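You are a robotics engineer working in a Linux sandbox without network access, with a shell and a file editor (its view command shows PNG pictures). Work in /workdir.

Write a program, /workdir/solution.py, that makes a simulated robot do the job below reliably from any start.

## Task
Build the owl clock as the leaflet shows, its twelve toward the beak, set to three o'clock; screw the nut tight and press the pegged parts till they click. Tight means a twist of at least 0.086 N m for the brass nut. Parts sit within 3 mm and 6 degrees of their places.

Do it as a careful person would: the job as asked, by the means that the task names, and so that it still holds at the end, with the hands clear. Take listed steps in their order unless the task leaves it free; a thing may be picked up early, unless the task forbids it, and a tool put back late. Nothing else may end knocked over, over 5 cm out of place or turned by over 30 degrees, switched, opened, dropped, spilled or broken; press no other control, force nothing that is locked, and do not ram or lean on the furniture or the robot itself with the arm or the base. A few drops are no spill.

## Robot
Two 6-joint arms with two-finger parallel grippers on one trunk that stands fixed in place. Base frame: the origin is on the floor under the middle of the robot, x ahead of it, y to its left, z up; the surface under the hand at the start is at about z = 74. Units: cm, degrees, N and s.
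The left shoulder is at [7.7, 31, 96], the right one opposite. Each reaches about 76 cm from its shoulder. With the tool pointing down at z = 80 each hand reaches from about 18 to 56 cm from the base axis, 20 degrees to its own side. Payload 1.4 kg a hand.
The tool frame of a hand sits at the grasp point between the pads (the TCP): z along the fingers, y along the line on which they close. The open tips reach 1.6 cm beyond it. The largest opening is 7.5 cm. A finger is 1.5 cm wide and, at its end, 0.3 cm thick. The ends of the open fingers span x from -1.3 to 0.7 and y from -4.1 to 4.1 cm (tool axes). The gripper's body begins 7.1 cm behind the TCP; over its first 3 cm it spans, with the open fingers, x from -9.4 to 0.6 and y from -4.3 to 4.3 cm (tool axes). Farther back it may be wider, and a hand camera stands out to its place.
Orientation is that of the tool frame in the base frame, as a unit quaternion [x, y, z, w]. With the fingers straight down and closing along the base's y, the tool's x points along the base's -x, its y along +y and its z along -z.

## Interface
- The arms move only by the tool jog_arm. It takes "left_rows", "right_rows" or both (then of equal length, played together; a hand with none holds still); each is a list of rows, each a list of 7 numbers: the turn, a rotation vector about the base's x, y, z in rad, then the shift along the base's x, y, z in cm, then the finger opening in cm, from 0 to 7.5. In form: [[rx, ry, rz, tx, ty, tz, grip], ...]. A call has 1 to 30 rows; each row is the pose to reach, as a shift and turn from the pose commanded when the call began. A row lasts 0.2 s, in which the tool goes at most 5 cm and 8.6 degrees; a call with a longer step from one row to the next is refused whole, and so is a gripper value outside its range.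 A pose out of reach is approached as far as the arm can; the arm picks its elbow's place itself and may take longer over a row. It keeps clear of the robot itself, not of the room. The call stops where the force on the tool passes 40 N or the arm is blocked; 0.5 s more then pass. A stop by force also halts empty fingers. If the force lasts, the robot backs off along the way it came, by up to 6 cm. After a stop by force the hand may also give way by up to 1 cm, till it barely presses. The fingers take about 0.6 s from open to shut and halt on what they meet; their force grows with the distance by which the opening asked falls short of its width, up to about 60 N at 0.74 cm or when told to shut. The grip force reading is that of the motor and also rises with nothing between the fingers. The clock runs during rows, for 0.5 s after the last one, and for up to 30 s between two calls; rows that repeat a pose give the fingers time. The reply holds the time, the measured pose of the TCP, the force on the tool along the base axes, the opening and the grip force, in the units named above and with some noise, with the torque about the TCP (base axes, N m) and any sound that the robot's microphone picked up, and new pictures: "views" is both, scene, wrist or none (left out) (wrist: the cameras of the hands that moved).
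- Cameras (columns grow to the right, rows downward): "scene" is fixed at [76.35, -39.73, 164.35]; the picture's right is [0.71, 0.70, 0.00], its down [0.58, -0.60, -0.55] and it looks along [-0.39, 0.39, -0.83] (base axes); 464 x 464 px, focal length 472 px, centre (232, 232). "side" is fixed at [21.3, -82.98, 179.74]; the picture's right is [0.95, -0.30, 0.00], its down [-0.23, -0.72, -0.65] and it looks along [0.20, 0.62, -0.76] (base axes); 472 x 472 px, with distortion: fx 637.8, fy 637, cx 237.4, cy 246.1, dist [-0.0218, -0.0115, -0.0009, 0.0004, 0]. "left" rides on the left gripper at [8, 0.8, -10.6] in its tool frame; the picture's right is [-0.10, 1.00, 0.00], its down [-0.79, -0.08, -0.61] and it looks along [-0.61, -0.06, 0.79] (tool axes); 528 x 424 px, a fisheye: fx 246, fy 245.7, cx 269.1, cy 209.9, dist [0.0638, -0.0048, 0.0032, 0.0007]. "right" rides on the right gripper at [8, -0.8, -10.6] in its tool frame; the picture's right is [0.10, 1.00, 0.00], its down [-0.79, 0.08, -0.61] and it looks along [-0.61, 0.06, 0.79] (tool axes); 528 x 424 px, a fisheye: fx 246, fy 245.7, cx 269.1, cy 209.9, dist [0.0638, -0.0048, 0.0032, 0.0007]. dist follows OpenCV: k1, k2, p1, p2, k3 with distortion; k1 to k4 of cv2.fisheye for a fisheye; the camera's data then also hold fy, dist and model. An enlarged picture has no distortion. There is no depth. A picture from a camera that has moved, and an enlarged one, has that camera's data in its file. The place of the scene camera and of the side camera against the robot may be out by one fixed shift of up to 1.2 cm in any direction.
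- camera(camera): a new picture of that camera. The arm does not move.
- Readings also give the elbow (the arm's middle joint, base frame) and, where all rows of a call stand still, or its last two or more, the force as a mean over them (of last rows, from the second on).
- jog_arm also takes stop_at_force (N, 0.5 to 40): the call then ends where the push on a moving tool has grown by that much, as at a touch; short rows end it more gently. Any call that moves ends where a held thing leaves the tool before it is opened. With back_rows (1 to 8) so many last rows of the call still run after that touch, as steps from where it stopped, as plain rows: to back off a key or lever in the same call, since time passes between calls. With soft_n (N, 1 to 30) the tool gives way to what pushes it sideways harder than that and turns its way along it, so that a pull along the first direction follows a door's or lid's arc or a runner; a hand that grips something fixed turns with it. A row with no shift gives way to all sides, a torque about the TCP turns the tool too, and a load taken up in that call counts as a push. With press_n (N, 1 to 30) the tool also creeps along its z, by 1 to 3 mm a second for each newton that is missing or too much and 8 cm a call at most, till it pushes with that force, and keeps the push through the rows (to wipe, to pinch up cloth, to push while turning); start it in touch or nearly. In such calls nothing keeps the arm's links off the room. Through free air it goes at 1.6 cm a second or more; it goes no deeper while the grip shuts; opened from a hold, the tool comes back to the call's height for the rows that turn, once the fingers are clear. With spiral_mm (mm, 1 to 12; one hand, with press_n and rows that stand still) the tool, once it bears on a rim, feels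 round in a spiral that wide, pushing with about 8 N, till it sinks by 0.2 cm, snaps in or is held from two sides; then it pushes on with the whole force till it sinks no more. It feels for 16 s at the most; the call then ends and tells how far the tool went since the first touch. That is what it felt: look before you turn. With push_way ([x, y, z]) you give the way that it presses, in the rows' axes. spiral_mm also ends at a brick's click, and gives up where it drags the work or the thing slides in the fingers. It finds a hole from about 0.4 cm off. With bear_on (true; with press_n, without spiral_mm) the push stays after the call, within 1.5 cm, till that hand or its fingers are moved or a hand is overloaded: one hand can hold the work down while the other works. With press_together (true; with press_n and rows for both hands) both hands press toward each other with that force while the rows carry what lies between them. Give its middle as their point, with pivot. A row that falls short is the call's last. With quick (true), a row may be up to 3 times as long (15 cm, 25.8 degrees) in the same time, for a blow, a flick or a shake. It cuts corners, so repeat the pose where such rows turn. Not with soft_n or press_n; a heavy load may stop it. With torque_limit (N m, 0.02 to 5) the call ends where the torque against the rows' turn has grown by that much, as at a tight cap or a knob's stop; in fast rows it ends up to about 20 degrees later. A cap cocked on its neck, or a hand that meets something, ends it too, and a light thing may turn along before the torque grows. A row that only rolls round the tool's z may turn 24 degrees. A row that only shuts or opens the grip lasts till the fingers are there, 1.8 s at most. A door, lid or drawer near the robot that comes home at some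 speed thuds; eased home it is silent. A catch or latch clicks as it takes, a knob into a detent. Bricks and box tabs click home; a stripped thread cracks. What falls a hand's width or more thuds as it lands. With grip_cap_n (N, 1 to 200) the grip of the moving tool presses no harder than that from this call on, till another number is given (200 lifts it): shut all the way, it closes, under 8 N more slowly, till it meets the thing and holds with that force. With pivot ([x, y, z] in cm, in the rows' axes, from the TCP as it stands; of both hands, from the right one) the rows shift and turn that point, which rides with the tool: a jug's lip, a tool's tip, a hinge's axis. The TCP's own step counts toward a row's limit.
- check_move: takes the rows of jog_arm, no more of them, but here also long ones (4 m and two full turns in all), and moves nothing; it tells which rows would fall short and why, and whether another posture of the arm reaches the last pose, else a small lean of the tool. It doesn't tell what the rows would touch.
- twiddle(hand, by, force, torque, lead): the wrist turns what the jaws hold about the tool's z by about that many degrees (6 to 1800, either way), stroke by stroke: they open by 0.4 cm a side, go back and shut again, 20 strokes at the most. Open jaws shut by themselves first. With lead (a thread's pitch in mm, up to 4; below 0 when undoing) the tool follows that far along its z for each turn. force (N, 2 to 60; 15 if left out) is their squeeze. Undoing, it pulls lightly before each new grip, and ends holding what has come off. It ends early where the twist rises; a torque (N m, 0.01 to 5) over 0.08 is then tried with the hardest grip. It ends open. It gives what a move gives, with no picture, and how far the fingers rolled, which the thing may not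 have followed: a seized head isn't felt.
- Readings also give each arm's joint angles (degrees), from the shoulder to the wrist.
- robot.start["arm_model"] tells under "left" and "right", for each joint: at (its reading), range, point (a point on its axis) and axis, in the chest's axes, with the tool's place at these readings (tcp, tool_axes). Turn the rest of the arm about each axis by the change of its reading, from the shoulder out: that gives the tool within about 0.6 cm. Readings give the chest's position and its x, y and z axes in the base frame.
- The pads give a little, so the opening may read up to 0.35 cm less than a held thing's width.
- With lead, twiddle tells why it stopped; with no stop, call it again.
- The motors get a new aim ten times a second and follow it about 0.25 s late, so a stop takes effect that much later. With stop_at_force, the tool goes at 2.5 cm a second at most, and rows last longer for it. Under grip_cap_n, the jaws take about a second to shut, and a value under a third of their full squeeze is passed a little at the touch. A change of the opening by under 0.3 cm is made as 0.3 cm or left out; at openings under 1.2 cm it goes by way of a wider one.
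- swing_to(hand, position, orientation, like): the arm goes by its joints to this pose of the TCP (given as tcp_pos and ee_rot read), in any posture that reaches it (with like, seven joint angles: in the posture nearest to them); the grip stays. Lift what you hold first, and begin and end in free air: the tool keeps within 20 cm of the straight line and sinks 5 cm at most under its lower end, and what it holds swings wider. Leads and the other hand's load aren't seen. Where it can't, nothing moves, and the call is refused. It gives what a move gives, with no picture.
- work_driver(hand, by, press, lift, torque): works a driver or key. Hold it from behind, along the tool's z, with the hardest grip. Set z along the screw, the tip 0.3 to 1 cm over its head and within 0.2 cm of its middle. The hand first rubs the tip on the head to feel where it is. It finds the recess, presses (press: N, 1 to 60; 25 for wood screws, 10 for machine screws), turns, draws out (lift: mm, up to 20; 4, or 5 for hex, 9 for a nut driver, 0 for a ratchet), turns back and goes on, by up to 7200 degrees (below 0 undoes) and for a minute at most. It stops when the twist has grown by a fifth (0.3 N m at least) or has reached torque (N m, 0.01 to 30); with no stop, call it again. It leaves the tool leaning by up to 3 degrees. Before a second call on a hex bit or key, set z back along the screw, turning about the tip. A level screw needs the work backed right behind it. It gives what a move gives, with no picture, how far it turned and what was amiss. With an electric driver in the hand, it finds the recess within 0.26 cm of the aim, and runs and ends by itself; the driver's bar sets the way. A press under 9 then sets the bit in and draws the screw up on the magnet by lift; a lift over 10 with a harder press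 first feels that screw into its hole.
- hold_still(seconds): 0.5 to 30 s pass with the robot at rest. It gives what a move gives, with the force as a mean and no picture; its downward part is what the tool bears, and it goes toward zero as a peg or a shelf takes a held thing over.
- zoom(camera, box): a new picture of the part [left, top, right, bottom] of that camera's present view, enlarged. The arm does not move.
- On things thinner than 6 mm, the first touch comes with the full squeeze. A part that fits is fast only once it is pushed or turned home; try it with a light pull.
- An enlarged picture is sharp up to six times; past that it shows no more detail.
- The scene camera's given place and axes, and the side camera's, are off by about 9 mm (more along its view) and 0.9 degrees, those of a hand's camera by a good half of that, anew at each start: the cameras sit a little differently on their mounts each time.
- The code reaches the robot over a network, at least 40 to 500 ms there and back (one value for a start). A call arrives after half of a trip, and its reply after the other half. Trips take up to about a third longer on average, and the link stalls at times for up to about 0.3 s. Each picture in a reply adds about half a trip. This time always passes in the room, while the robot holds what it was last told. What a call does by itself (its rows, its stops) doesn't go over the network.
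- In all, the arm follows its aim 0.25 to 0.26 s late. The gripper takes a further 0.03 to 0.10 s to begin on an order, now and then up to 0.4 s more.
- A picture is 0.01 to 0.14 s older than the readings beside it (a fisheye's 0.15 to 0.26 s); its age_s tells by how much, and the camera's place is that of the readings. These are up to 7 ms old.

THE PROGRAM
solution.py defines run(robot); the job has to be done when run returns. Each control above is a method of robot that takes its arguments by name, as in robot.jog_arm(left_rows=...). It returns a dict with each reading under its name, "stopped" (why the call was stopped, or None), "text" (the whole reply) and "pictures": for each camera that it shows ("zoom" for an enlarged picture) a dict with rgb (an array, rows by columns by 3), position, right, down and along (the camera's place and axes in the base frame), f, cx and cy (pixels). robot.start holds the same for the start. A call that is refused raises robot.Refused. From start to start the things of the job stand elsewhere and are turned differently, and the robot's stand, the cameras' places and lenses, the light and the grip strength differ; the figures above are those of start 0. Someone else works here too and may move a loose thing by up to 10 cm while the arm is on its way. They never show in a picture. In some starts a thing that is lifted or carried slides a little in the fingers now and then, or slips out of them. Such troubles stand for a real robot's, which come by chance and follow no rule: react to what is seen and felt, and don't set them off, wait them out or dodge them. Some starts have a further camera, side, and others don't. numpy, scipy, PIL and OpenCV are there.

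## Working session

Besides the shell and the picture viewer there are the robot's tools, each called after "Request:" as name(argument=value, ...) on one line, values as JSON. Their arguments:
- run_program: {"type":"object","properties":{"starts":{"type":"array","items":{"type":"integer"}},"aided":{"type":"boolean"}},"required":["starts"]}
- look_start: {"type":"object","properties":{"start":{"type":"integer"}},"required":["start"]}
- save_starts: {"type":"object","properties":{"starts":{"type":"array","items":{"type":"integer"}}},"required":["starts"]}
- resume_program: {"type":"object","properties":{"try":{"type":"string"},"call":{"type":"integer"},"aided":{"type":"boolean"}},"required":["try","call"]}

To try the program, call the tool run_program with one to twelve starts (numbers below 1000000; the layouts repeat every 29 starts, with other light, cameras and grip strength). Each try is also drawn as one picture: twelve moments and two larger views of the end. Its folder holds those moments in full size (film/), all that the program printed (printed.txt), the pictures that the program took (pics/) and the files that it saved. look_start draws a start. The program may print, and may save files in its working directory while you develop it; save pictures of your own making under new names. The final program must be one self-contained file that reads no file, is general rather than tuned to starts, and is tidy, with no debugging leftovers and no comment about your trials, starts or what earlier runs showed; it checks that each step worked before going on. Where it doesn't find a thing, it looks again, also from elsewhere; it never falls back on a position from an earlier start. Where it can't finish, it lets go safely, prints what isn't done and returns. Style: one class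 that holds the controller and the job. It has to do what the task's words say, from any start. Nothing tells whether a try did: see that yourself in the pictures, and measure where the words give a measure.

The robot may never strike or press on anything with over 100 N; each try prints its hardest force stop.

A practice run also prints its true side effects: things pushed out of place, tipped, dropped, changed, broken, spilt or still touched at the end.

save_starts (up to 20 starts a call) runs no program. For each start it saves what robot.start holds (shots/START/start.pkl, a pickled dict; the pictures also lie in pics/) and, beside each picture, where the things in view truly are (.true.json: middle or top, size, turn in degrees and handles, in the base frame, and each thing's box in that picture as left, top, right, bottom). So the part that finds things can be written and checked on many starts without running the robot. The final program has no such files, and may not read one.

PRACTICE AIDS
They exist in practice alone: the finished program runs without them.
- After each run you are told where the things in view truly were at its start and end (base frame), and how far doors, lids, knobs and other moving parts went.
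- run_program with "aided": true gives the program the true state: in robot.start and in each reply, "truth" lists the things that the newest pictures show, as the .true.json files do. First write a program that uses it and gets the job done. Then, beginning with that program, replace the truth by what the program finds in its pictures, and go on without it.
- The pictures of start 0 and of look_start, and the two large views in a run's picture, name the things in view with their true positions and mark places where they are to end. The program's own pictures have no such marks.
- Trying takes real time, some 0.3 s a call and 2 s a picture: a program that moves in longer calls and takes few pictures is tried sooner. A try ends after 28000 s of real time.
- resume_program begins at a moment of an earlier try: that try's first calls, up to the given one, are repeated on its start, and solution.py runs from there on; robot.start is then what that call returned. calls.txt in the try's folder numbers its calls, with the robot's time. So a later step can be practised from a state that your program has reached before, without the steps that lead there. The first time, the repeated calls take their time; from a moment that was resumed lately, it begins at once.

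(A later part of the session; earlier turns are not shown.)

Request:
resume_program(try="018_start0", call=690, aided=true)

```text
start 0: the program ran to its end; ended at 1858 s after 240 calls; force stops 0; side effects: none; picture: runs/023_start0/film.png
truly, at the start (base frame, cm): owl board middle [42.3, 11.5, 75.4], turned -82.0 degrees; clock face middle [35.6, 58.2, 74.7], turned -36.0 degrees; eye disc middle [43.1, -7.9, 74.4], turned 108.0 degrees; eye disc middle [34.0, -17.5, 74.4], turned -165.0 degrees; clock movement middle [32.5, 40.9, 76.6], turned -1.0 degrees; brass nut middle [41.3, 44.9, 74.4], turned 159.0 degrees; hour hand middle [64.0, 26.0, 74.4], turned -113.0 degrees; minute hand middle [41.4, 31.7, 74.4], turned 53.0 degrees; centre cap middle [53.8, 44.8, 74.5], turned -7.0 degrees; owl wing middle [54.6, -8.1, 74.4], turned -112.0 degrees; owl pupil middle [64.0, -11.4, 74.7], turned 104.0 degrees; owl foot middle [60.0, -19.7, 74.5], turned 34.0 degrees; owl wing middle [46.9, -17.6, 74.4], turned -60.0 degrees; owl pupil middle [63.0, 5.2, 74.7], turned -121.0 degrees; owl foot middle [53.1, -27.2, 74.5], turned -144.0 degrees; owl beak middle [38.1, -36.2, 74.6], turned 2.0 degrees
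truly, at the end (base frame, cm): owl board middle [42.5, 11.6, 75.4], turned -82.0 degrees; clock face middle [38.6, 11.1, 77.5], turned -88.0 degrees; eye disc middle [50.5, 9.0, 75.7], turned -54.0 degrees; eye disc middle [49.5, 16.2, 75.7], turned 172.0 degrees; clock movement middle [39.3, 11.1, 77.8], turned -83.0 degrees; brass nut middle [38.6, 11.0, 77.6], turned -120.0 degrees; hour hand middle [64.0, 26.0, 74.4], turned -113.0 degrees; minute hand middle [41.4, 31.7, 74.4], turned 53.0 degrees; centre cap middle [53.8, 44.8, 74.5], turned -7.0 degrees; owl wing middle [37.3, 19.7, 75.7], turned -82.0 degrees; owl pupil middle [49.5, 16.1, 76.8], turned -81.0 degrees; owl foot middle [29.8, 13.3, 75.7], turned -83.0 degrees; owl wing middle [39.7, 2.3, 75.7], turned -82.0 degrees; owl pupil middle [50.5, 9.0, 76.8], turned -155.0 degrees; owl foot middle [30.7, 6.5, 75.7], turned -83.0 degrees; owl beak middle [46.3, 12.1, 75.8], turned -84.0 degrees
ep -4.5 [-7.7  3.   1.7] [-0.17, -0.28, 0.38] -2.06 [([-0.05, 0.02, 3.2, 16.0], 0)] [([-0.15, 0.03, 2.8, -6.0], 0)]
[891] step -4.05 [-6.8  1.4  2.9] [-0.08, -0.26, 0.46] -2.44 [([-0.05, 0.02, 3.2, 12.0], 0)] [([-0.15, 0.03, 2.8, -6.0], 0)]
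[893] step -3.33 [-7.4  3.1  2.5] [-0.14, -0.16, 0.53] -3.2 [([-0.05, 0.02, 3.2, 9.0], 0)] [([-0.15, 0.03, 2.8, -6.0], 0)]
[895] step -3.27 [-6.6  3.2  2.5] [-0.09, -0.17, 0.53] -3.11 [([0.05, 0.0, 3.2, 7.0], 0)] [([-0.05, 0.02, 2.8, -6.0], 0)]
[897] step -3.49 [-6.9  2.4  1.9] [-0.06, -0.09, 0.46] -2.91 [([0.05, 0.0, 3.2, 7.0], 0)] [([-0.05, 0.02, 2.8, -6.0], 0)]
[899] step -3.51 [-7.2  3.1  1.2] [-0.17, -0.18, 0.41] -2.96 [([0.05, 0.0, 3.2, 6.0], 0)] [([-0.05, 0.02, 2.8, -6.0], 0)]
[901] step -4.0 [-4.9  3.3  2.3] [-0.07, 0.01, 0.29] -2.32 [([0.05, 0.0, 3.2, 6.0], 0)] [([-0.05, 0.02, 2.8, -6.0], 0)]
[903] step -4.7 [-4.   2.7  1.4] [-0.05, 0.08, 0.22] -1.66 [([0.05, 0.0, 3.2, 6.0], 0)] [([-0.05, 0.02, 2.8, -6.0], 0)]
[905] step -3.67 [-6.3  2.4  2.7] [-0.07, -0.06, 0.39] -2.66 [([0.05, 0.0, 3.2, 6.0], 0)] [([-0.05, 0.02, 2.8, -6.0], 0)]
[907] step -4.55 [-4.6  2.7  3.4] [-0.01, 0.03, 0.2] -1.96 [([0.05, 0.0, 3.2, 2.0], 0)] [([-0.05, 0.02, 2.8, -6.0], 0)]
[909] step -5.13 [-7.6  4.8  1.2] [-0.24, -0.12, 0.19] -1.48 [([0.05, 0.0, 3.2, -3.0], 0)] [([-0.05, 0.02, 2.8, -6.0], 0)]
[911] step -4.53 [-6.1  3.4  2.5] [-0.03, 0.09, 0.24] -1.95 [([0.05, 0.0, 3.2, -7.0], 0)] [([-0.05, 0.02, 2.8, -6.0], 0)]
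[913] step -4.53 [-5.8  1.9  1.6] [-0.02, 0.05, 0.23] -1.92 [([0.05, 0.0, 3.2, -12.0], 0)] [([-0.05, 0.02, 2.8, -6.0], 0)]
[915] step -4.71 [-5.5  2.3  1.6] [-0.1, -0.07, 0.27] -1.8 [([0.05, 0.0, 3.2, -17.0], 0)] [([-0.05, 0.02, 2.8, -6.0], 0)]
[917] step -4.47 [-6.5  4.   2.3] [-0.14, 0.02, 0.28] -2.02 [([0.05, 0.0, 3.2, -21.0], 0)] [([-0.05, 0.02, 2.8, -6.0], 0)]
[919] step -4.35 [-5.8  4.8  2.2] [-0.11, 0.04, 0.27] -2.13 [([0.05, 0.0, 3.2, -25.0], 0)] [([-0.05, 0.02, 2.8, -6.0], 0)]
[921] step -4.11 [-6.1  3.1  1.8] [-0.03, 0.0, 0.25] -2.28 [([0.05, 0.0, 3.2, -30.0], 0)] [([-0.05, 0.02, 2.8, -6.0], 0)]
[923] step -4.26 [-5.8  2.2  1.8] [-0.01, -0.07, 0.3] -2.15 [([0.05, 0.0, 3.2, -34.0], 0)] [([-0.05, 0.02, 2.8, -6.0], 0)]
[925] step -4.38 [-6.2  4.5  1.5] [0.08, 0.1, 0.26] -2.09 [([0.05, 0.0, 3.2, -38.0], 0)] [([-0.05, 0.02, 2.8, -6.0], 0)]
[930] seat nut 0.83 [-0.01 -0.    0.04  0.07 -0.05  0.  ] 0.0 [([0.05, 0.0, 3.2, -38.0], 0)]
[930] namespace(height=np.float64(0.04145411683722955), turn=0.0)
checkpoint step11 call 930
```

```bash
cd /workdir; cut -c1-200 runs/023_start0/printed.txt | head -110
```

```text
[702] push 6 [ 2.1  0.3 11.5] 78.95
[703] push 12 [ 2.8  0.3 16.6] 78.64
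[704] push 17 [ 4.2 -0.1 21.9] 78.26
[705] push 22 [ 2.9 -0.5 27.5] 78.0
[706] push 26 [ 3.2 -1.2 32.6] 77.72
   [707 jog_arm] None | heard: snap
[707] push 30 [ 5.5 -0.9 35.9] 77.5
[711] seat movement 0.79 [-0.02 -0.01  0.08  0.05  0.01 -0.44] 0.0 [([0.04, 0.01, 1.2, -1.0], 0)]
[711] namespace(height=np.float64(0.07560304407415686), turn=np.float64(-0.00666560959318474))
[711] plan left 0.14 None
[724] gripped at [ 0.47 -0.05  0.02 -0.13  0.96  0.19] gap 0.63 0.6
[727] lifted [-0.02  0.17  0.04  0.7  -0.46  2.33] [-0.01  0.16  0.06  0.86 -0.15  2.34] 0.96
[735] dip face 0 1 [-0.05  0.06] 0.77 0.77
[736] slid [-0.    0.03 -0.16]
[740] seat face 0.95 [ 0.    0.04 -0.09  0.    0.03  0.19] 0.16 [([0.07, 0.1, 2.8, 0.0], 0)]
[740] namespace(height=np.float64(0.06515877069004716), turn=np.float64(-0.0013929668875443113))
checkpoint step10 call 740
[740] plan left 0.0 None
[750] gripped at [ 0.02  0.12  0.08 -0.03 -0.06  0.05] gap 2.31 2.4
[753] lifted [-0.02  0.04  0.12  0.09  0.11 -0.07] [-0.02  0.04  0.12 -0.26 -0.2  -0.07] 0.89
[762] dip nut 0 1 [-0.01 -0.12] 0.7 0.7
[763] slid [ 0.08  0.09 -0.53]
[763] 79.22 -140.78 0.0
[765] turned -209.01 -208.65 [ 2.3 -4.5  2.7] [0.02, -0.05, 0.12] [   0.16   -0.05    3.62    2.82    1.98 -178.87]
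[772] seat nut 0.84 [-0.02 -0.   -0.03 -0.08 -0.14 -0.  ] 0.54 [([0.05, 0.0, 3.7, 178.0], 0)]
[774] retake 3.73 [ 0.05  0.04 -0.03 -0.17  0.06  0.15]
[775]    truth [([0.05, 0.0, 3.7, 177.0], 0)] [([0.05, 0.0, 2.8, 0.0], 0)] [([0.04, 0.01, 1.2, -1.0], 0)] [-82.0]
[777] turned -219.72 -219.67 [ 4.1 -4.3  2. ] [0.1, 0.17, 0.07] [   0.11   -0.15    3.59    0.23   -0.82 -138.08]
[784] seat nut 0.86 [-0.02  0.02 -0.01 -0.22 -0.1   0.  ] 0.47 [([0.05, 0.0, 3.6, -43.0], 0)]
[785] retake 3.67 [-0.05 -0.13 -0.04  0.26  0.07 -0.1 ]
[786]    truth [([0.05, 0.0, 3.6, -43.0], 0)] [([0.05, 0.0, 2.8, 0.0], 0)] [([0.04, 0.01, 1.2, -1.0], 0)] [-82.0]
[788] turned -220.18 -220.48 [ 1.  -4.   1.5] [0.01, -0.07, 0.1] [   0.2    -0.08    3.53    0.17   -0.58 -138.89]
[795] seat nut 0.84 [-0.02  0.01  0.   -0.12 -0.01  0.  ] 0.4 [([0.05, 0.0, 3.6, 99.0], 0)]
[796] retake 3.61 [ 0.15 -0.11 -0.02  0.11 -0.01  0.12]
[797]    truth [([0.05, 0.0, 3.6, 99.0], 0)] [([0.05, 0.0, 2.8, 0.0], 0)] [([0.02, -0.09, 1.2, -1.0], 0)] [-82.0]
[799] turned -220.0 -219.83 [ 3.9 -4.4  1.6] [0.0, 0.0, 0.09] [   0.22   -0.1     3.48    0.16   -0.42 -138.25]
[806] seat nut 0.87 [-0.03  0.01  0.01 -0.12 -0.15  0.  ] 0.35 [([0.05, 0.0, 3.5, -120.0], 0)]
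[808] retake 3.55 [ 0.05  0.06  0.02 -0.18 -0.02 -0.02]
[809]    truth [([0.05, 0.0, 3.5, -120.0], 0)] [([0.05, 0.0, 2.8, 0.0], 0)] [([0.02, -0.09, 1.2, -1.0], 0)] [-82.0]
[811] turned -219.82 -219.54 [ 2.7 -3.9  1.1] [-0.08, -0.06, 0.09] [   0.15   -0.09    3.44    0.15   -0.27 -137.96]
[818] seat nut 0.82 [-0.03  0.01  0.   -0.15 -0.1   0.  ] 0.29 [([0.05, 0.0, 3.5, 18.0], 0)]
[820] retake 3.49 [-0.01  0.11  0.05 -0.11 -0.05  0.32]
[821]    truth [([0.05, 0.0, 3.5, 18.0], 0)] [([0.05, 0.0, 2.8, 0.0], 0)] [([0.02, -0.09, 1.2, -1.0], 0)] [-82.0]
[823] turned -219.73 -219.37 [ 4.3 -3.8  1. ] [-0.01, -0.02, 0.07] [   0.14   -0.02    3.39    0.2    -0.35 -137.78]
[830] seat nut 0.87 [-0.03  0.01  0.01 -0.21 -0.17  0.  ] 0.23 [([0.05, 0.0, 3.4, 163.0], 0)]
[831] retake 3.43 [ 0.03 -0.11  0.01  0.21  0.08  0.1 ]
[832]    truth [([0.05, 0.0, 3.4, 163.0], 0)] [([0.05, 0.0, 2.8, 0.0], 0)] [([0.04, 0.01, 1.2, -1.0], 0)] [-82.0]
[834] turned -219.9 -219.73 [ 3.4 -4.   1. ] [-0.01, -0.01, 0.08] [   0.21   -0.02    3.28    0.53   -0.49 -138.15]
[841] seat nut 0.87 [-0.03  0.01 -0.   -0.09 -0.17 -0.  ] 0.17 [([0.05, 0.0, 3.4, -55.0], 0)]
[842] retake 3.37 [ 0.08 -0.14 -0.01 -0.2   0.09 -0.06]
[843]    truth [([-0.05, 0.02, 3.4, -55.0], 0)] [([-0.05, 0.02, 2.8, 0.0], 0)] [([-0.06, 0.03, 1.2, -1.0], 0)] [-82.0]
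[845] turned -220.22 -220.03 [ 2.9 -3.4  0.8] [-0.07, -0.05, 0.09] [   0.34    0.07    3.21    0.74   -0.44 -138.44]
[852] seat nut 0.84 [-0.04  0.    0.02 -0.03 -0.23 -0.  ] 0.11 [([-0.05, 0.02, 3.3, 83.0], 0)]
[854] retake 3.32 [ 0.07  0.04  0.01 -0.29 -0.04  0.25]
[855]    truth [([-0.05, 0.02, 3.3, 83.0], 0)] [([-0.05, 0.02, 2.8, 0.0], 0)] [([-0.06, 0.03, 1.2, -1.0], 0)] [-82.0]
[857] turned -219.74 -219.65 [ 3.8 -4.3  0.8] [-0.01, -0.07, 0.1] [   0.22    0.06    3.2     0.52   -0.16 -138.06]
[864] seat nut 0.88 [-0.04  0.    0.01 -0.1  -0.24 -0.  ] 0.06 [([-0.05, 0.02, 3.3, -135.0], 0)]
[866] retake 3.26 [-0.02  0.06  0.1  -0.13 -0.05  0.03]
[867]    truth [([-0.05, 0.02, 3.3, -135.0], 0)] [([-0.05, 0.02, 2.8, 0.0], 0)] [([-0.06, 0.03, 1.2, -1.0], 0)] [-82.0]
   [868 jog_arm] stopped in row 30 (left hand): the torque grew by the amount asked; the commanded pose is now the measured one | stopped in row 30 (left hand): the torque grew by the amount asked; th
[868] turned -219.7 -200.83 [-1.4  2.2  1. ] [0.04, 0.1, -0.19] [   0.35   -0.01    3.2     1.11   -0.8  -119.24]
[869]    truth [([-0.05, 0.02, 3.2, 35.0], 0)] [([-0.15, 0.03, 2.8, -6.0], 0)] [([-0.06, 0.03, 1.2, -1.0], 0)] [-82.0]
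[878] seat nut 0.84 [-0.04  0.    0.   -0.07 -0.14  0.  ] 0.01 [([-0.05, 0.02, 3.2, 36.0], 0)]
[879] retake 3.21 [-0.03  0.03 -0.01 -0.04 -0.   -0.07]
[880]    truth [([-0.05, 0.02, 3.2, 36.0], 0)] [([-0.15, 0.03, 2.8, -6.0], 0)] [([-0.06, 0.03, 1.2, -1.0], 0)] [-82.0]
checkpoint seated call 880
[883] step -5.52 [-6.5  1.7  2.9] [-0.04, 0.14, 0.13] -1.16 [([-0.05, 0.02, 3.2, 30.0], 0)] [([-0.15, 0.03, 2.8, -6.0], 0)]
[885] step -5.04 [-6.3  3.5  2.5] [-0.11, 0.03, 0.22] -1.66 [([-0.05, 0.02, 3.2, 25.0], 0)] [([-0.15, 0.03, 2.8, -6.0], 0)]
[887] step -4.57 [-5.8  0.8  2.4] [0.03, -0.04, 0.27] -1.97 [([-0.05, 0.02, 3.2, 21.0], 0)] [([-0.15, 0.03, 2.8, -6.0], 0)]
[889] step -4.5 [-7.7  3.   1.7] [-0.17, -0.28, 0.38] -2.06 [([-0.05, 0.02, 3.2, 16.0], 0)] [([-0.15, 0.03, 2.8, -6.0], 0)]
[891] step -4.05 [-6.8  1.4  2.9] [-0.08, -0.26, 0.46] -2.44 [([-0.05, 0.02, 3.2, 12.0], 0)] [([-0.15, 0.03, 2.8, -6.0], 0)]
[893] step -3.33 [-7.4  3.1  2.5] [-0.14, -0.16, 0.53] -3.2 [([-0.05, 0.02, 3.2, 9.0], 0)] [([-0.15, 0.03, 2.8, -6.0], 0)]
[895] step -3.27 [-6.6  3.2  2.5] [-0.09, -0.17, 0.53] -3.11 [([0.05, 0.0, 3.2, 7.0], 0)] [([-0.05, 0.02, 2.8, -6.0], 0)]
[897] step -3.49 [-6.9  2.4  1.9] [-0.06, -0.09, 0.46] -2.91 [([0.05, 0.0, 3.2, 7.0], 0)] [([-0.05, 0.02, 2.8, -6.0], 0)]
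[899] step -3.51 [-7.2  3.1  1.2] [-0.17, -0.18, 0.41] -2.96 [([0.05, 0.0, 3.2, 6.0], 0)] [([-0.05, 0.02, 2.8, -6.0], 0)]
[901] step -4.0 [-4.9  3.3  2.3] [-0.07, 0.01, 0.29] -2.32 [([0.05, 0.0, 3.2, 6.0], 0)] [([-0.05, 0.02, 2.8, -6.0], 0)]
[903] step -4.7 [-4.   2.7  1.4] [-0.05, 0.08, 0.22] -1.66 [([0.05, 0.0, 3.2, 6.0], 0)] [([-0.05, 0.02, 2.8, -6.0], 0)]
[905] step -3.67 [-6.3  2.4  2.7] [-0.07, -0.06, 0.39] -2.66 [([0.05, 0.0, 3.2, 6.0], 0)] [([-0.05, 0.02, 2.8, -6.0], 0)]
[907] step -4.55 [-4.6  2.7  3.4] [-0.01, 0.03, 0.2] -1.96 [([0.05, 0.0, 3.2, 2.0], 0)] [([-0.05, 0.02, 2.8, -6.0], 0)]
[909] step -5.13 [-7.6  4.8  1.2] [-0.24, -0.12, 0.19] -1.48 [([0.05, 0.0, 3.2, -3.0], 0)] [([-0.05, 0.02, 2.8, -6.0], 0)]
[911] step -4.53 [-6.1  3.4  2.5] [-0.03, 0.09, 0.24] -1.95 [([0.05, 0.0, 3.2, -7.0], 0)] [([-0.05, 0.02, 2.8, -6.0], 0)]
[913] step -4.53 [-5.8  1.9  1.6] [-0.02, 0.05, 0.23] -1.92 [([0.05, 0.0, 3.2, -12.0], 0)] [([-0.05, 0.02, 2.8, -6.0], 0)]
[915] step -4.71 [-5.5  2.3  1.6] [-0.1, -0.07, 0.27] -1.8 [([0.05, 0.0, 3.2, -17.0], 0)] [([-0.05, 0.02, 2.8, -6.0], 0)]
[917] step -4.47 [-6.5  4.   2.3] [-0.14, 0.02, 0.28] -2.02 [([0.05, 0.0, 3.2, -21.0], 0)] [([-0.05, 0.02, 2.8, -6.0], 0)]
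[919] step -4.35 [-5.8  4.8  2.2] [-0.11, 0.04, 0.27] -2.13 [([0.05, 0.0, 3.2, -25.0], 0)] [([-0.05, 0.02, 2.8, -6.0], 0)]
[921] step -4.11 [-6.1  3.1  1.8] [-0.03, 0.0, 0.25] -2.28 [([0.05, 0.0, 3.2, -30.0], 0)] [([-0.05, 0.02, 2.8, -6.0], 0)]
[923] step -4.26 [-5.8  2.2  1.8] [-0.01, -0.07, 0.3] -2.15 [([0.05, 0.0, 3.2, -34.0], 0)] [([-0.05, 0.02, 2.8, -6.0], 0)]
[925] step -4.38 [-6.2  4.5  1.5] [0.08, 0.1, 0.26] -2.09 [([0.05, 0.0, 3.2, -38.0], 0)] [([-0.05, 0.02, 2.8, -6.0], 0)]
[930] seat nut 0.83 [-0.01 -0.    0.04  0.07 -0.05  0.  ] 0.0 [([0.05, 0.0, 3.2, -38.0], 0)]
[930] namespace(height=np.float64(0.04145411683722955), turn=0.0)
checkpoint step11 call 930
```

View /workdir/runs/023_start0/film.png

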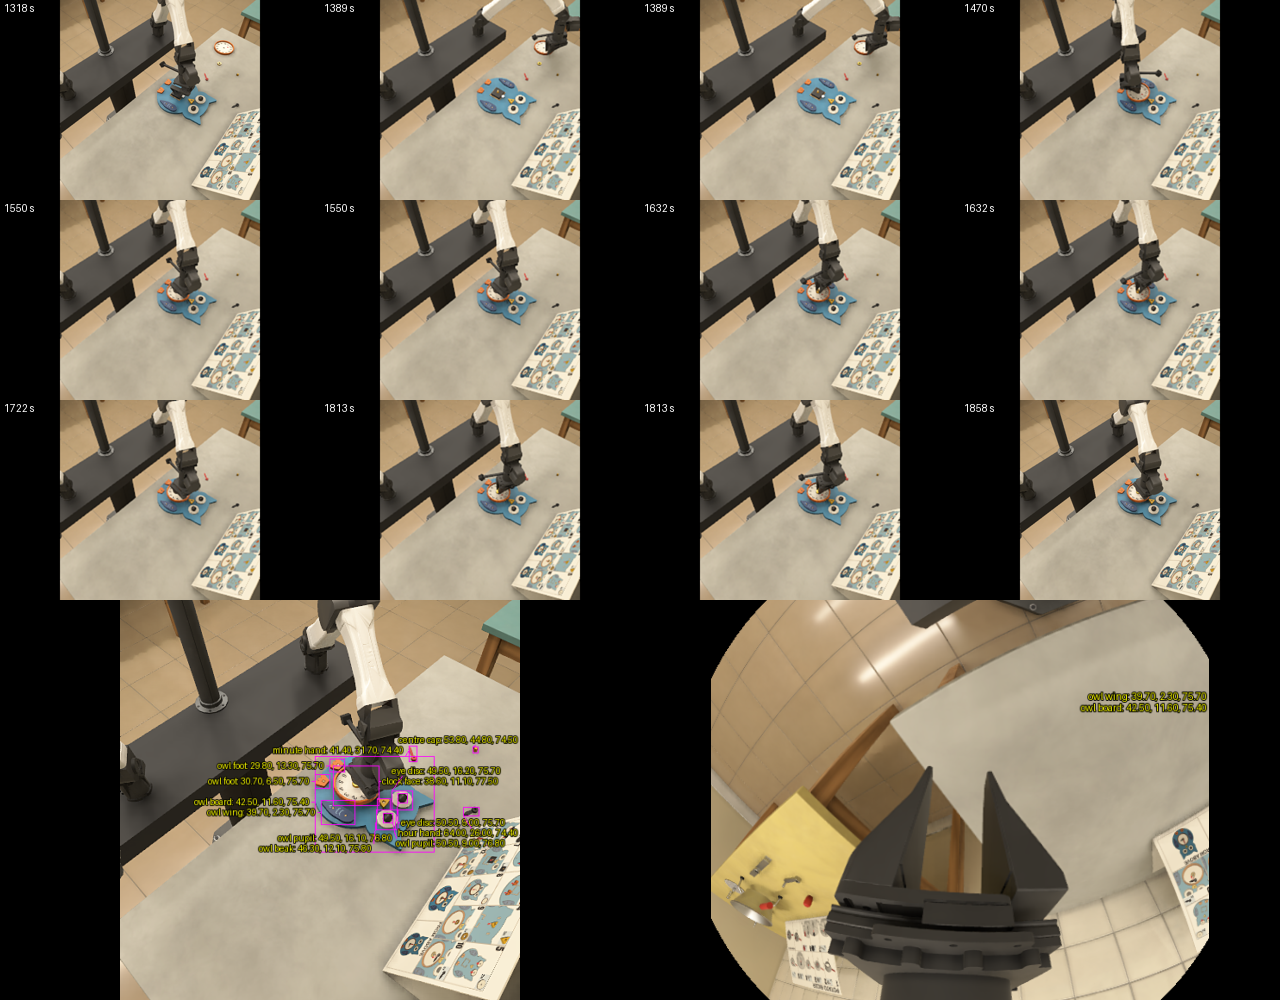

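```bash
cd /workdir && ls && wc -l src/*.py && cat dev.py && cat solution.py
```

```text
__pycache__
dev.py
ed.py
exp.py
kin.py
lay.py
m1.py
m10.py
m11.py
m12.py
m13.py
m14.py
m15.py
m2.py
m3.py
m4.py
m5.py
m6.py
m7.py
m8.py
m9.py
mont.py
pics
runs
shapes.py
shots
solution.py
src
start0
t1.py
t2.py
t3.py
t4.py
tmp
vis.py
  123 src/a_geometry.py
  129 src/b_models.py
  299 src/c_pictures.py
   69 src/c_task.py
  358 src/d_controller.py
  218 src/e_planning.py
  130 src/f_finding.py
  314 src/g_handling.py
 1640 total
"""development wrapper: concatenates src/*.py, logs calls and fits"""
import re,glob,os,pickle,sys,time
import numpy as np
from PIL import Image
np.set_printoptions(precision=3,suppress=True,linewidth=170)
def source(): return ''.join(open(f).read() for f in sorted(glob.glob('/workdir/src/*.py')))
import linecache
_s=source();linecache.cache['owl']=(len(_s),None,_s.splitlines(True),'owl')
exec(compile(_s,'owl','exec'),globals())
NAMES={'owl wing':'wing','owl foot':'foot','owl beak':'beak','eye disc':'eye','owl pupil':'pupil','clock movement':'movement','clock face':'face','brass nut':'nut','centre cap':'cap','hour hand':'hour','minute hand':'minute','owl board':'board'}
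MID=dict(wing=-.8,foot=-.35,beak=-.5,movement=.7,hour=1.38,minute=2.17,board=3.95)
def truepose(t):
    k=NAMES[t['name']];return flat(t['centre'][0],t['centre'][1],t['foot_top_z'][0],(t['yaw']-(90 if k=='hour' else 0))*DEG)@flat(0,-MID.get(k,0))
def six(T): return np.r_[T[:3,3],turn_of(T)/DEG].round(2)
def drawfit(picture,fit,crop=True,size=400):
    im=picture['rgb'].copy();u=project(picture,apply(fit.pose,fit.edges.points));k=1.
    if crop and len(u):
        c=(u.max(0)+u.min(0))/2;s=max(40,np.ptp(u,axis=0).max()/2*1.25+10);k=size/(2*s)
        im=cv2.warpAffine(im,np.array([[k,0,-(c[0]-s)*k+(k-1)/2],[0,k,-(c[1]-s)*k+(k-1)/2]]),(size,size),flags=cv2.INTER_CUBIC);u=(u-c+s)*k
    for p,g in zip(u,fit.good):cv2.circle(im,(int(p[0]),int(p[1])),1,(0,255,0) if g else (255,0,255),-1)
    return im
class Tap:
    """counts calls; keeps last truth"""
    def __init__(s,r):s._r=r;s.start=r.start;s.Refused=r.Refused;s.n=0;s.truth=r.start.get('truth');s.log=[]
    def __getattr__(s,name):
        def f(**k):
            r=getattr(s._r,name)(**k);s.n+=1
            if r.get('truth'):s.truth=r['truth']
            odd=[l for l in r.get('text','').splitlines() if not re.match(r'(time_s|(left|right)_[a-z_ ]+|stops so far|chest \w+):|(left|right) joints allow',l)]
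            if (odd or r.get('stopped')) and name not in('zoom','camera'):print(f'   [{s.n} {name}]',r.get('stopped'),'|',' / '.join(odd)[:400])
            s.log.append((name,k,{a:b for a,b in r.items() if a!='pictures'}))
            return r
        return f
    def __getstate__(s):return {}
    def __setstate__(s,d):pass
FITS=[None];SAVE=[True];TAP=[None]
_fit=fit_edges
def fit_edges(picture,model,*a,**k):
    f=_fit(picture,model,*a,**k);FITS[0]=f
    if SAVE[0] and TAP[0]:
        kind=next((n for n,m in MODELS.items() if m is model),'shaft' if model is SHAFT_ABOVE_FACE else 'fingers');os.makedirs('fits',exist_ok=True)
        Image.fromarray(drawfit(picture,f)).save(f'fits/{TAP[0].n:04d}_{kind}.jpg',quality=88)
        if f.score<.6:pickle.dump(({x:y for x,y in picture.items() if x!='smooth'},kind,a,k),open(f'fits/{TAP[0].n:04d}_{kind}.pkl','wb'))
    return f
def tap(robot):TAP[0]=Tap(robot);return TAP[0]
def checkpoint(job,name):
    d={k:v for k,v in vars(job).items() if k not in('robot','reply')};pickle.dump((d,job.robot.start,job.robot.n),open(name+'.pkl','wb'));print('checkpoint',name,'call',job.robot.n)
def restore(cls,robot,path):
    d,start,n=pickle.load(open(path,'rb'));job=cls.__new__(cls);vars(job).update(d);job.robot=tap(robot);job.reply=robot.start;job.robot.start=start;job.robot.n=n
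    for t in job.things:t.model=SHAFT_ABOVE_FACE if t.kind=='movement' and job.named('face')[0].done else MODELS[t.kind]
    return job
def log(*a):print(f'[{TAP[0].n if TAP[0] else 0}]',*[np.round(x,2) if isinstance(x,(np.ndarray,float,np.floating)) else x for x in a])
def rel(j,kind):
    "true pose of the named things in the true board frame"
    T=[t for t in j.robot.truth or [] if t['name']=='owl board']
    if not T:return None
    B=inverse(truepose(T[0]));return [(six(B@truepose(t))[[0,1,2,5]].tolist(),t['tilt']) for t in j.robot.truth if NAMES[t['name']]==kind and np.linalg.norm((B@truepose(t))[:2,3])<13]
def force(j,arm):return np.array(j.reply.get(arm.hand+'_mean force') or j.reply[arm.hand+'_contact_force'])
UNITS=np.array([1,1,1,DEG,DEG,DEG])
def note(*a):
    with open('notes.txt','a') as f:print(f'[{TAP[0].n if TAP[0] else 0}]',*[np.round(x,2) if isinstance(x,(np.ndarray,float,np.floating)) else x for x in a],file=f)
import sys
sys.path.insert(0,'/workdir')
from exp import *
def run(robot):
    j=restore(OwlClockBuilder,robot,'/workdir/runs/018_start0/step9.pkl');j.steps=leaflet_steps();M=j.named('movement')[0];j.working=j.arms[0]
    for a in j.arms:a.approaches=0
    T=lambda:log('   truth',rel(j,'nut'),rel(j,'face'),rel(j,'movement'),[t['yaw'] for t in j.robot.truth if t['name']=='owl board'])
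    job=j.steps[9];job.part=M;j.sounds=[];j.press_from_above(job);log(j.check_seat(j.working,job));M.z=1.2
    for n,job in list(enumerate(j.steps))[10:12]:
        part=job.part=j.named(job.kind)[0];p=j.plan(job,part);arm=p.arm;log('plan',p.arm.hand,p.grasp.lean,p.spot);j.pick(arm,part,p.grasp);j.sounds=[]
        j.thread_on(arm,job,p.turn);j.slide_down(arm,job)
        if job.kind=='nut':
            nut=part;S=j.plan_strokes(j.goal_of(job));log(S.start/DEG,S.end/DEG,S.lean)
            for k in range(16):
                a=-((j.heading(j.tool(arm))-S.end)%(2*np.pi));z=3.8 if k==0 else nut.z
                d=j.turn_held(arm,a,3 if k<2 else 1.5,speed=3,torque_limit=.1);r=j.reply
                log('turned',a/DEG,d/DEG,force(j,arm),r[arm.hand+'_ft_torque'],six(inverse(j.place(j.board))@j.place(nut)))
                if r['stopped']:j.snap(arm,j.bounds(nut,1));T()
                j.relax(arm);j.let_go(arm,j.board,spare=2.);nut.z=max(3.2,z+d/(2*np.pi)*.1)
                j.retake_nut(job,S,25);T()
                if r['stopped'] and k>7:break
            checkpoint(j,'seated')
            j.set_grip(arm,0,grip_cap_n=55)
            for k in range(22):
                d=j.turn_held(arm,-6*DEG,2,speed=1);r=j.reply;j.snap(arm,j.bounds(nut,1))
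                log('step',d/DEG,force(j,arm),r[arm.hand+'_ft_torque'],(backward(arm.shoulder,arm.aim)[0]-arm.q)[5]/DEG,rel(j,'nut'),rel(j,'face'))
            j.relax(arm)
        j.let_go(arm,j.board);part.done=True;M.model=SHAFT_ABOVE_FACE;j.loosen(M,.15)
        j.rise(arm,3);log(j.check_seat(arm,job));part.z=job.place[2,3];checkpoint(j,f'step{n}')
```

```bash
cd /workdir && cat src/a_geometry.py src/b_models.py
```

```text
"""Builds the owl clock with two soft arms, guided by the hand cameras.

Every thing has a small model made of convex solids. Fitting a model's edges to a picture gives
its pose; a Kalman filter joins these fits into the places of the things and the errors of the
arms. Units: cm, rad and N, unless a name says degrees.
"""
import itertools
from types import SimpleNamespace as Record

import cv2
import numpy as np
from scipy.spatial import ConvexHull
from scipy.spatial.transform import Rotation

DEG = np.pi / 180
TABLE = 74.0
HANDS = ('left', 'right')


# ------------------------------------------------------------------ poses

def unit(v):
    return v / (np.linalg.norm(v, axis=-1, keepdims=True) + 1e-12)


def wrap(angle):
    return (angle + np.pi) % (2 * np.pi) - np.pi


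def pose(shift=(0, 0, 0), turn=(0, 0, 0)):
    """A 4x4 pose from a shift and a rotation vector or matrix."""
    turn = np.asarray(turn, float)
    T = np.eye(4)
    T[:3, :3] = turn if turn.ndim == 2 else cv2.Rodrigues(turn)[0]
    T[:3, 3] = shift
    return T


def spin(axis, angle):
    """Poses that turn about the x (0), y (1) or z (2) axis; the angle may be an array."""
    i, j = (axis + 1) % 3, (axis + 2) % 3
    T = np.zeros(np.shape(angle) + (4, 4)) + np.eye(4)
    T[..., i, i] = T[..., j, j] = np.cos(angle)
    T[..., j, i] = np.sin(angle)
    T[..., i, j] = -T[..., j, i]
    return T


def flat(x=0., y=0., z=0., yaw=0.):
    T = spin(2, yaw)
    T[:3, 3] = x, y, z
    return T


def inverse(T):
    return pose(-T[:3, :3].T @ T[:3, 3], T[:3, :3].T)


def apply(T, points):
    return np.asarray(points, float) @ T[:3, :3].T + T[:3, 3]


def turn_of(R):
    return Rotation.from_matrix(R[:3, :3]).as_rotvec()


def yaw_of(T):
    return np.arctan2(T[1, 0], T[0, 0])


def nudge(T, step):
    """T moved by a shift and a turn given in its own axes."""
    return T @ pose(step[:3], step[3:])


def step_between(A, B):
    """The step with which nudge takes A to B."""
    D = inverse(A) @ B
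    return np.r_[D[:3, 3], turn_of(D)]


def raised(T, height):
    return flat(z=height) @ T


# ------------------------------------------------------------------ the arm's geometry

DOWN = np.diag([-1., 1, -1, 1])
SHOULDER_OFFSET, UPPER_ARM, FOREARM, ELBOW_BEND, WRIST_LINK = 2.0, 26.4, 25.224, 13.761 * DEG, 7.4
WRIST_IN_TOOL = np.array([-4.4, 0, -16.63])


def forward(shoulder, q):
    """The tool's pose at the joint angles q."""
    pitch = np.cumsum(q[1:4]) - [0, ELBOW_BEND, 0]
    links = np.array([UPPER_ARM, FOREARM, WRIST_LINK])
    T = spin(1, pitch[2] - np.pi) @ spin(0, q[4] - np.pi / 2) @ spin(2, q[5]) @ DOWN
    T[:3, 3] = [SHOULDER_OFFSET + links @ np.sin(pitch), 0, links @ np.cos(pitch)] - T[:3, :3] @ WRIST_IN_TOOL
    return flat(*shoulder, -q[0]) @ T


def backward(shoulder, T):
    """Joint angles for one tool pose or many, and by how many cm each lies within reach."""
    wrist = T[..., :3, 3] + T[..., :3, :3] @ WRIST_IN_TOOL - shoulder
    q1 = -np.arctan2(wrist[..., 1], wrist[..., 0])
    M = spin(2, q1) @ T @ DOWN
    pitch = np.pi + np.arctan2(M[..., 0, 2], M[..., 2, 2])
    q5 = np.pi / 2 - np.arcsin(np.clip(M[..., 1, 2], -1, 1))
    q6 = np.arctan2(M[..., 1, 0], M[..., 1, 1])
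    out = np.hypot(wrist[..., 0], wrist[..., 1]) - SHOULDER_OFFSET - WRIST_LINK * np.sin(pitch)
    up = wrist[..., 2] - WRIST_LINK * np.cos(pitch)
    span = np.hypot(out, up)
    bend = np.arccos(np.clip((span ** 2 - UPPER_ARM ** 2 - FOREARM ** 2) / (2 * UPPER_ARM * FOREARM), -1, .999))
    q2 = np.arctan2(out, up) - np.arctan2(FOREARM * np.sin(bend), UPPER_ARM + FOREARM * np.cos(bend))
    q3 = bend + ELBOW_BEND
    return np.stack([q1, q2, q3, pitch - q2 - q3, q5, q6], -1), UPPER_ARM + FOREARM - span


def upright(x, y, z, yaw=0., lean=0.):
    """A tool pose pointing down, its fingers leaning forward in the direction yaw."""
    return flat(x, y, z, yaw) @ spin(1, -lean) @ DOWN


# ------------------------------------------------------------------ models of the things

def oval(x, y, a, b=None, n=32):
    t = (np.arange(n) + .5) * 2 * np.pi / n
    k = 2 / (1 + np.cos(np.pi / n))
    return np.c_[x + a * k * np.cos(t), y + (b or a) * k * np.sin(t)]


def circle(radius, n=32):
    return oval(0, 0, radius, n=n)


def box(x, y, a, b=None):
    return np.array([[1, 1], [-1, 1], [-1, -1], [1, -1]]) * [a, b or a] + [x, y]


def mirrored(*outlines):
    half = np.vstack(outlines)
    return np.vstack([half, half * [-1, 1]])


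def stack(outline, *levels):
    """The corners of an outline repeated at some heights; a level (z, k) also scales it by k."""
    outline = np.asarray(outline, float)
    middle = (outline.max(0) + outline.min(0)) / 2
    levels = [level if isinstance(level, tuple) else (level, 1.) for level in levels]
    return np.vstack([np.c_[middle + (outline - middle) * k, np.full(len(outline), z)] for z, k in levels])


def solid(tint, corners, lines='outline', pitch=.15, opaque=True):
    """A convex solid with sample points along its edges.

    lines says which edges show: its 'outline', the rim of its 'top', the mouth of a 'hole', or
    the 'waist' of a recess.
    """
    corners = np.asarray(corners, float)
    hull = ConvexHull(corners)
    normals = hull.equations[:, :3]
    face, corner = np.divmod(np.arange(3 * len(normals)), 3)
    other = hull.neighbors[face, corner]
    sharp = (face < other) & ((normals[face] * normals[other]).sum(1) < .999999)
    face, corner, other = face[sharp], corner[sharp], other[sharp]
    start, end = (corners[hull.simplices[face, (corner + k) % 3]] for k in (1, 2))
    swap = normals[face, 2] > normals[other, 2]
    lower, upper = np.where(swap, other, face), np.where(swap, face, other)
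    counts = np.ceil(np.linalg.norm(end - start, axis=1) / pitch).astype(int).clip(1)
    edge = np.repeat(np.arange(len(counts)), counts)
    share = (np.concatenate([np.arange(n) for n in counts]) + .5) / counts[edge]
    planes = np.unique(hull.equations.round(6), axis=0)
    middle = (corners.max(0) + corners.min(0)) / 2
    return Record(tint=tint, lines=lines, corners=corners, planes=planes, middle=middle,
                  opaque=opaque and lines in ('outline', 'top'),
                  radius=np.linalg.norm(corners - middle, axis=1).max(),
                  points=start[edge] + (end - start)[edge] * share[:, None], along=unit(end - start)[edge],
                  lower=normals[lower][edge], upper=normals[upper][edge])


def middle_of(model):
    corners = np.vstack([body.corners for body in model])[:, :2]
    return (corners.max(0) + corners.min(0)) / 2


def hole(tint, outline, z):
    return solid(tint, stack(outline, z - .01, z), 'hole')


def board_model():
    ear = np.vstack([oval(8.2, 17.96, .43, n=16), [[8.82, 12], [4., 15.4]]])
    plates = oval(0, 0, 11.8, 10.5, 64), oval(0, 11, 9.2, 5.8, 48), ear, ear * [-1, 1]
    model = [solid('blue', stack(outline, 0, 1.2), 'top', .5) for outline in plates]
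    walls = [box(0, -2.87, 3.02, .15)]
    pegs = [stack(box(0, 8.3, .34), 1.2, 1.8, (2.1, .8))]
    for side in (-1, 1):
        walls += [box(side * 2.87, 0, .15, 2.72), box(side * 1.97, 2.87, 1.05, .15)]
        pegs += [stack(oval(side * 8.8, y, .28, n=12), 1.2, 1.87, (2.1, .8)) for y in (2.6, -1.2)]
        pegs += [stack(box(side * 3.4, -8.1, .34), 1.2, 1.8, (2.1, .8)),
                 stack(oval(side * 3.6, 11.5, .385, n=12), 1.2, 2.7, (2.9, .8))]
    return (model + [solid('warm', stack(wall, 1.2, 1.83), pitch=.4) for wall in walls]
            + [solid('warm', peg, pitch=.2) for peg in pegs])


def hand_model(tint, widths, lengths, bore):
    blade = mirrored([[widths[0], .5], [widths[1], lengths[0]], [.02, lengths[1]]])
    return [solid(tint, stack(circle(.787), 0, .74, (.8, .93))), solid(tint, stack(blade, 0, .25)),
            hole('light', circle(bore, 12), .8)]


def gripper_model(gap):
    """The two fingers, in the tool's frame."""
    knee = [[.796, 0, -1.222], [.796, .753, -1.222], [-2.398, 0, -1.222], [-2.398, .376, -1.222]]
    tip = [[.779, .009, 1.47], [.779, .279, 1.47], [-.292, .009, 1.508], [-.292, .279, 1.508], [-1.378, 0, .272]]
    root = [[.6, .2, -7], [.864, 3.106, -7], [-7.473, .396, -7], [-3, 3, -7]]
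    return [solid('dark', (np.array(corners) + [0, gap / 2, 0]) * [1, side, 1], pitch=pitch)
            for side in (-1, 1) for corners, pitch in ((tip + knee, .1), (knee + root, .4))]


GRIPPER_BODY = [solid('dark', stack(box(-4.4, 0, 5, 5), -25, -7.1), pitch=9)]

# A part's origin lies under its hole, and its y axis points to the owl's head when it is in place.
MODELS = dict(
    board=board_model(),
    wing=[solid('navy', stack(np.vstack([oval(0, 1.702, 1.794, 2.396), oval(0, -.763, 1.739, 2.871),
                                         oval(0, -5.406, .288, n=12)]), 0, .9), pitch=.25),
          hole('light', oval(0, 1.9, .336, n=12), .9), hole('light', oval(0, -1.9, .336, n=12), .9)],
    foot=[solid('warm', stack(mirrored(oval(.974, .806, .287, n=12), oval(1.484, -.809, .287, n=12)), 0, .9)),
          *[solid('warm', stack(oval(x, -1.197, .588, n=20), 0, .83)) for x in (-1.246, 0, 1.246)],
          hole('light', box(0, 0, .392), .9)],
    beak=[solid('warm', stack(mirrored(oval(1.187, .705, .178, n=12), oval(0, -1.754, .178, n=12)), 0, 1.2)),
          hole('light', box(0, 0, .392), 1.2)],
    eye=[solid('white', stack(circle(2.6, 48), 0, .9), 'top', .2), hole('white', circle(.426, 16), .9)],
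    pupil=[solid('dark', stack(circle(1.193), 0, .92, (1.13, .85), (1.3, .55), (1.4, .1)))],
    movement=[solid('dark', stack(box(0, 0, 2.55), 0, 1.6), pitch=.25),
              solid('white', stack(box(0, 3.25, .77, .7), .3, 1.), 'top'),
              solid('brass', stack(circle(.495, 16), 1.6, 2.66, (2.9, .8)), pitch=.1),
              solid('any', stack(circle(.29, 12), 2.9, 3.65, (3.74, .8)), pitch=.1),
              solid('brass', stack(circle(.176, 12), 3.74, 5.01, (5.2, .6)), pitch=.1)],
    face=[solid('warm', stack(circle(6.104, 64), 0, 1.23, (1.4, .972)), pitch=.4, opaque=False),
          solid('warm', stack(circle(5.507, 64), .382, 1.259), 'waist', .4),
          solid('red', stack([[0, 3.198], [.573, 2.231], [-.573, 2.231]], .382, .39), 'top', .1, opaque=False),
          hole('white', circle(.548, 16), .382), solid(None, stack(circle(6.), 0, .36), pitch=9)],
    nut=[solid('brass', stack(circle(1.21), (0, .941), .578, (.8, .91)), pitch=.3),
         hole('any', circle(1.1), .8), hole('any', circle(.53, 16), .8)],
    hour=hand_model('dark', (.393, .56), (2.296, 3.474), .299),
    minute=hand_model('red', (.298, .422), (3.784, 4.961), .197),
    cap=[solid('brass', stack(circle(.647), 0, .697, (1.1, .609)), pitch=.1)])
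SHAFT_ABOVE_FACE = MODELS['movement'][2:] + [solid(None, stack(circle(3), 1.5, 2.), pitch=9)]
ROUND = ('eye', 'pupil', 'nut', 'cap')
```

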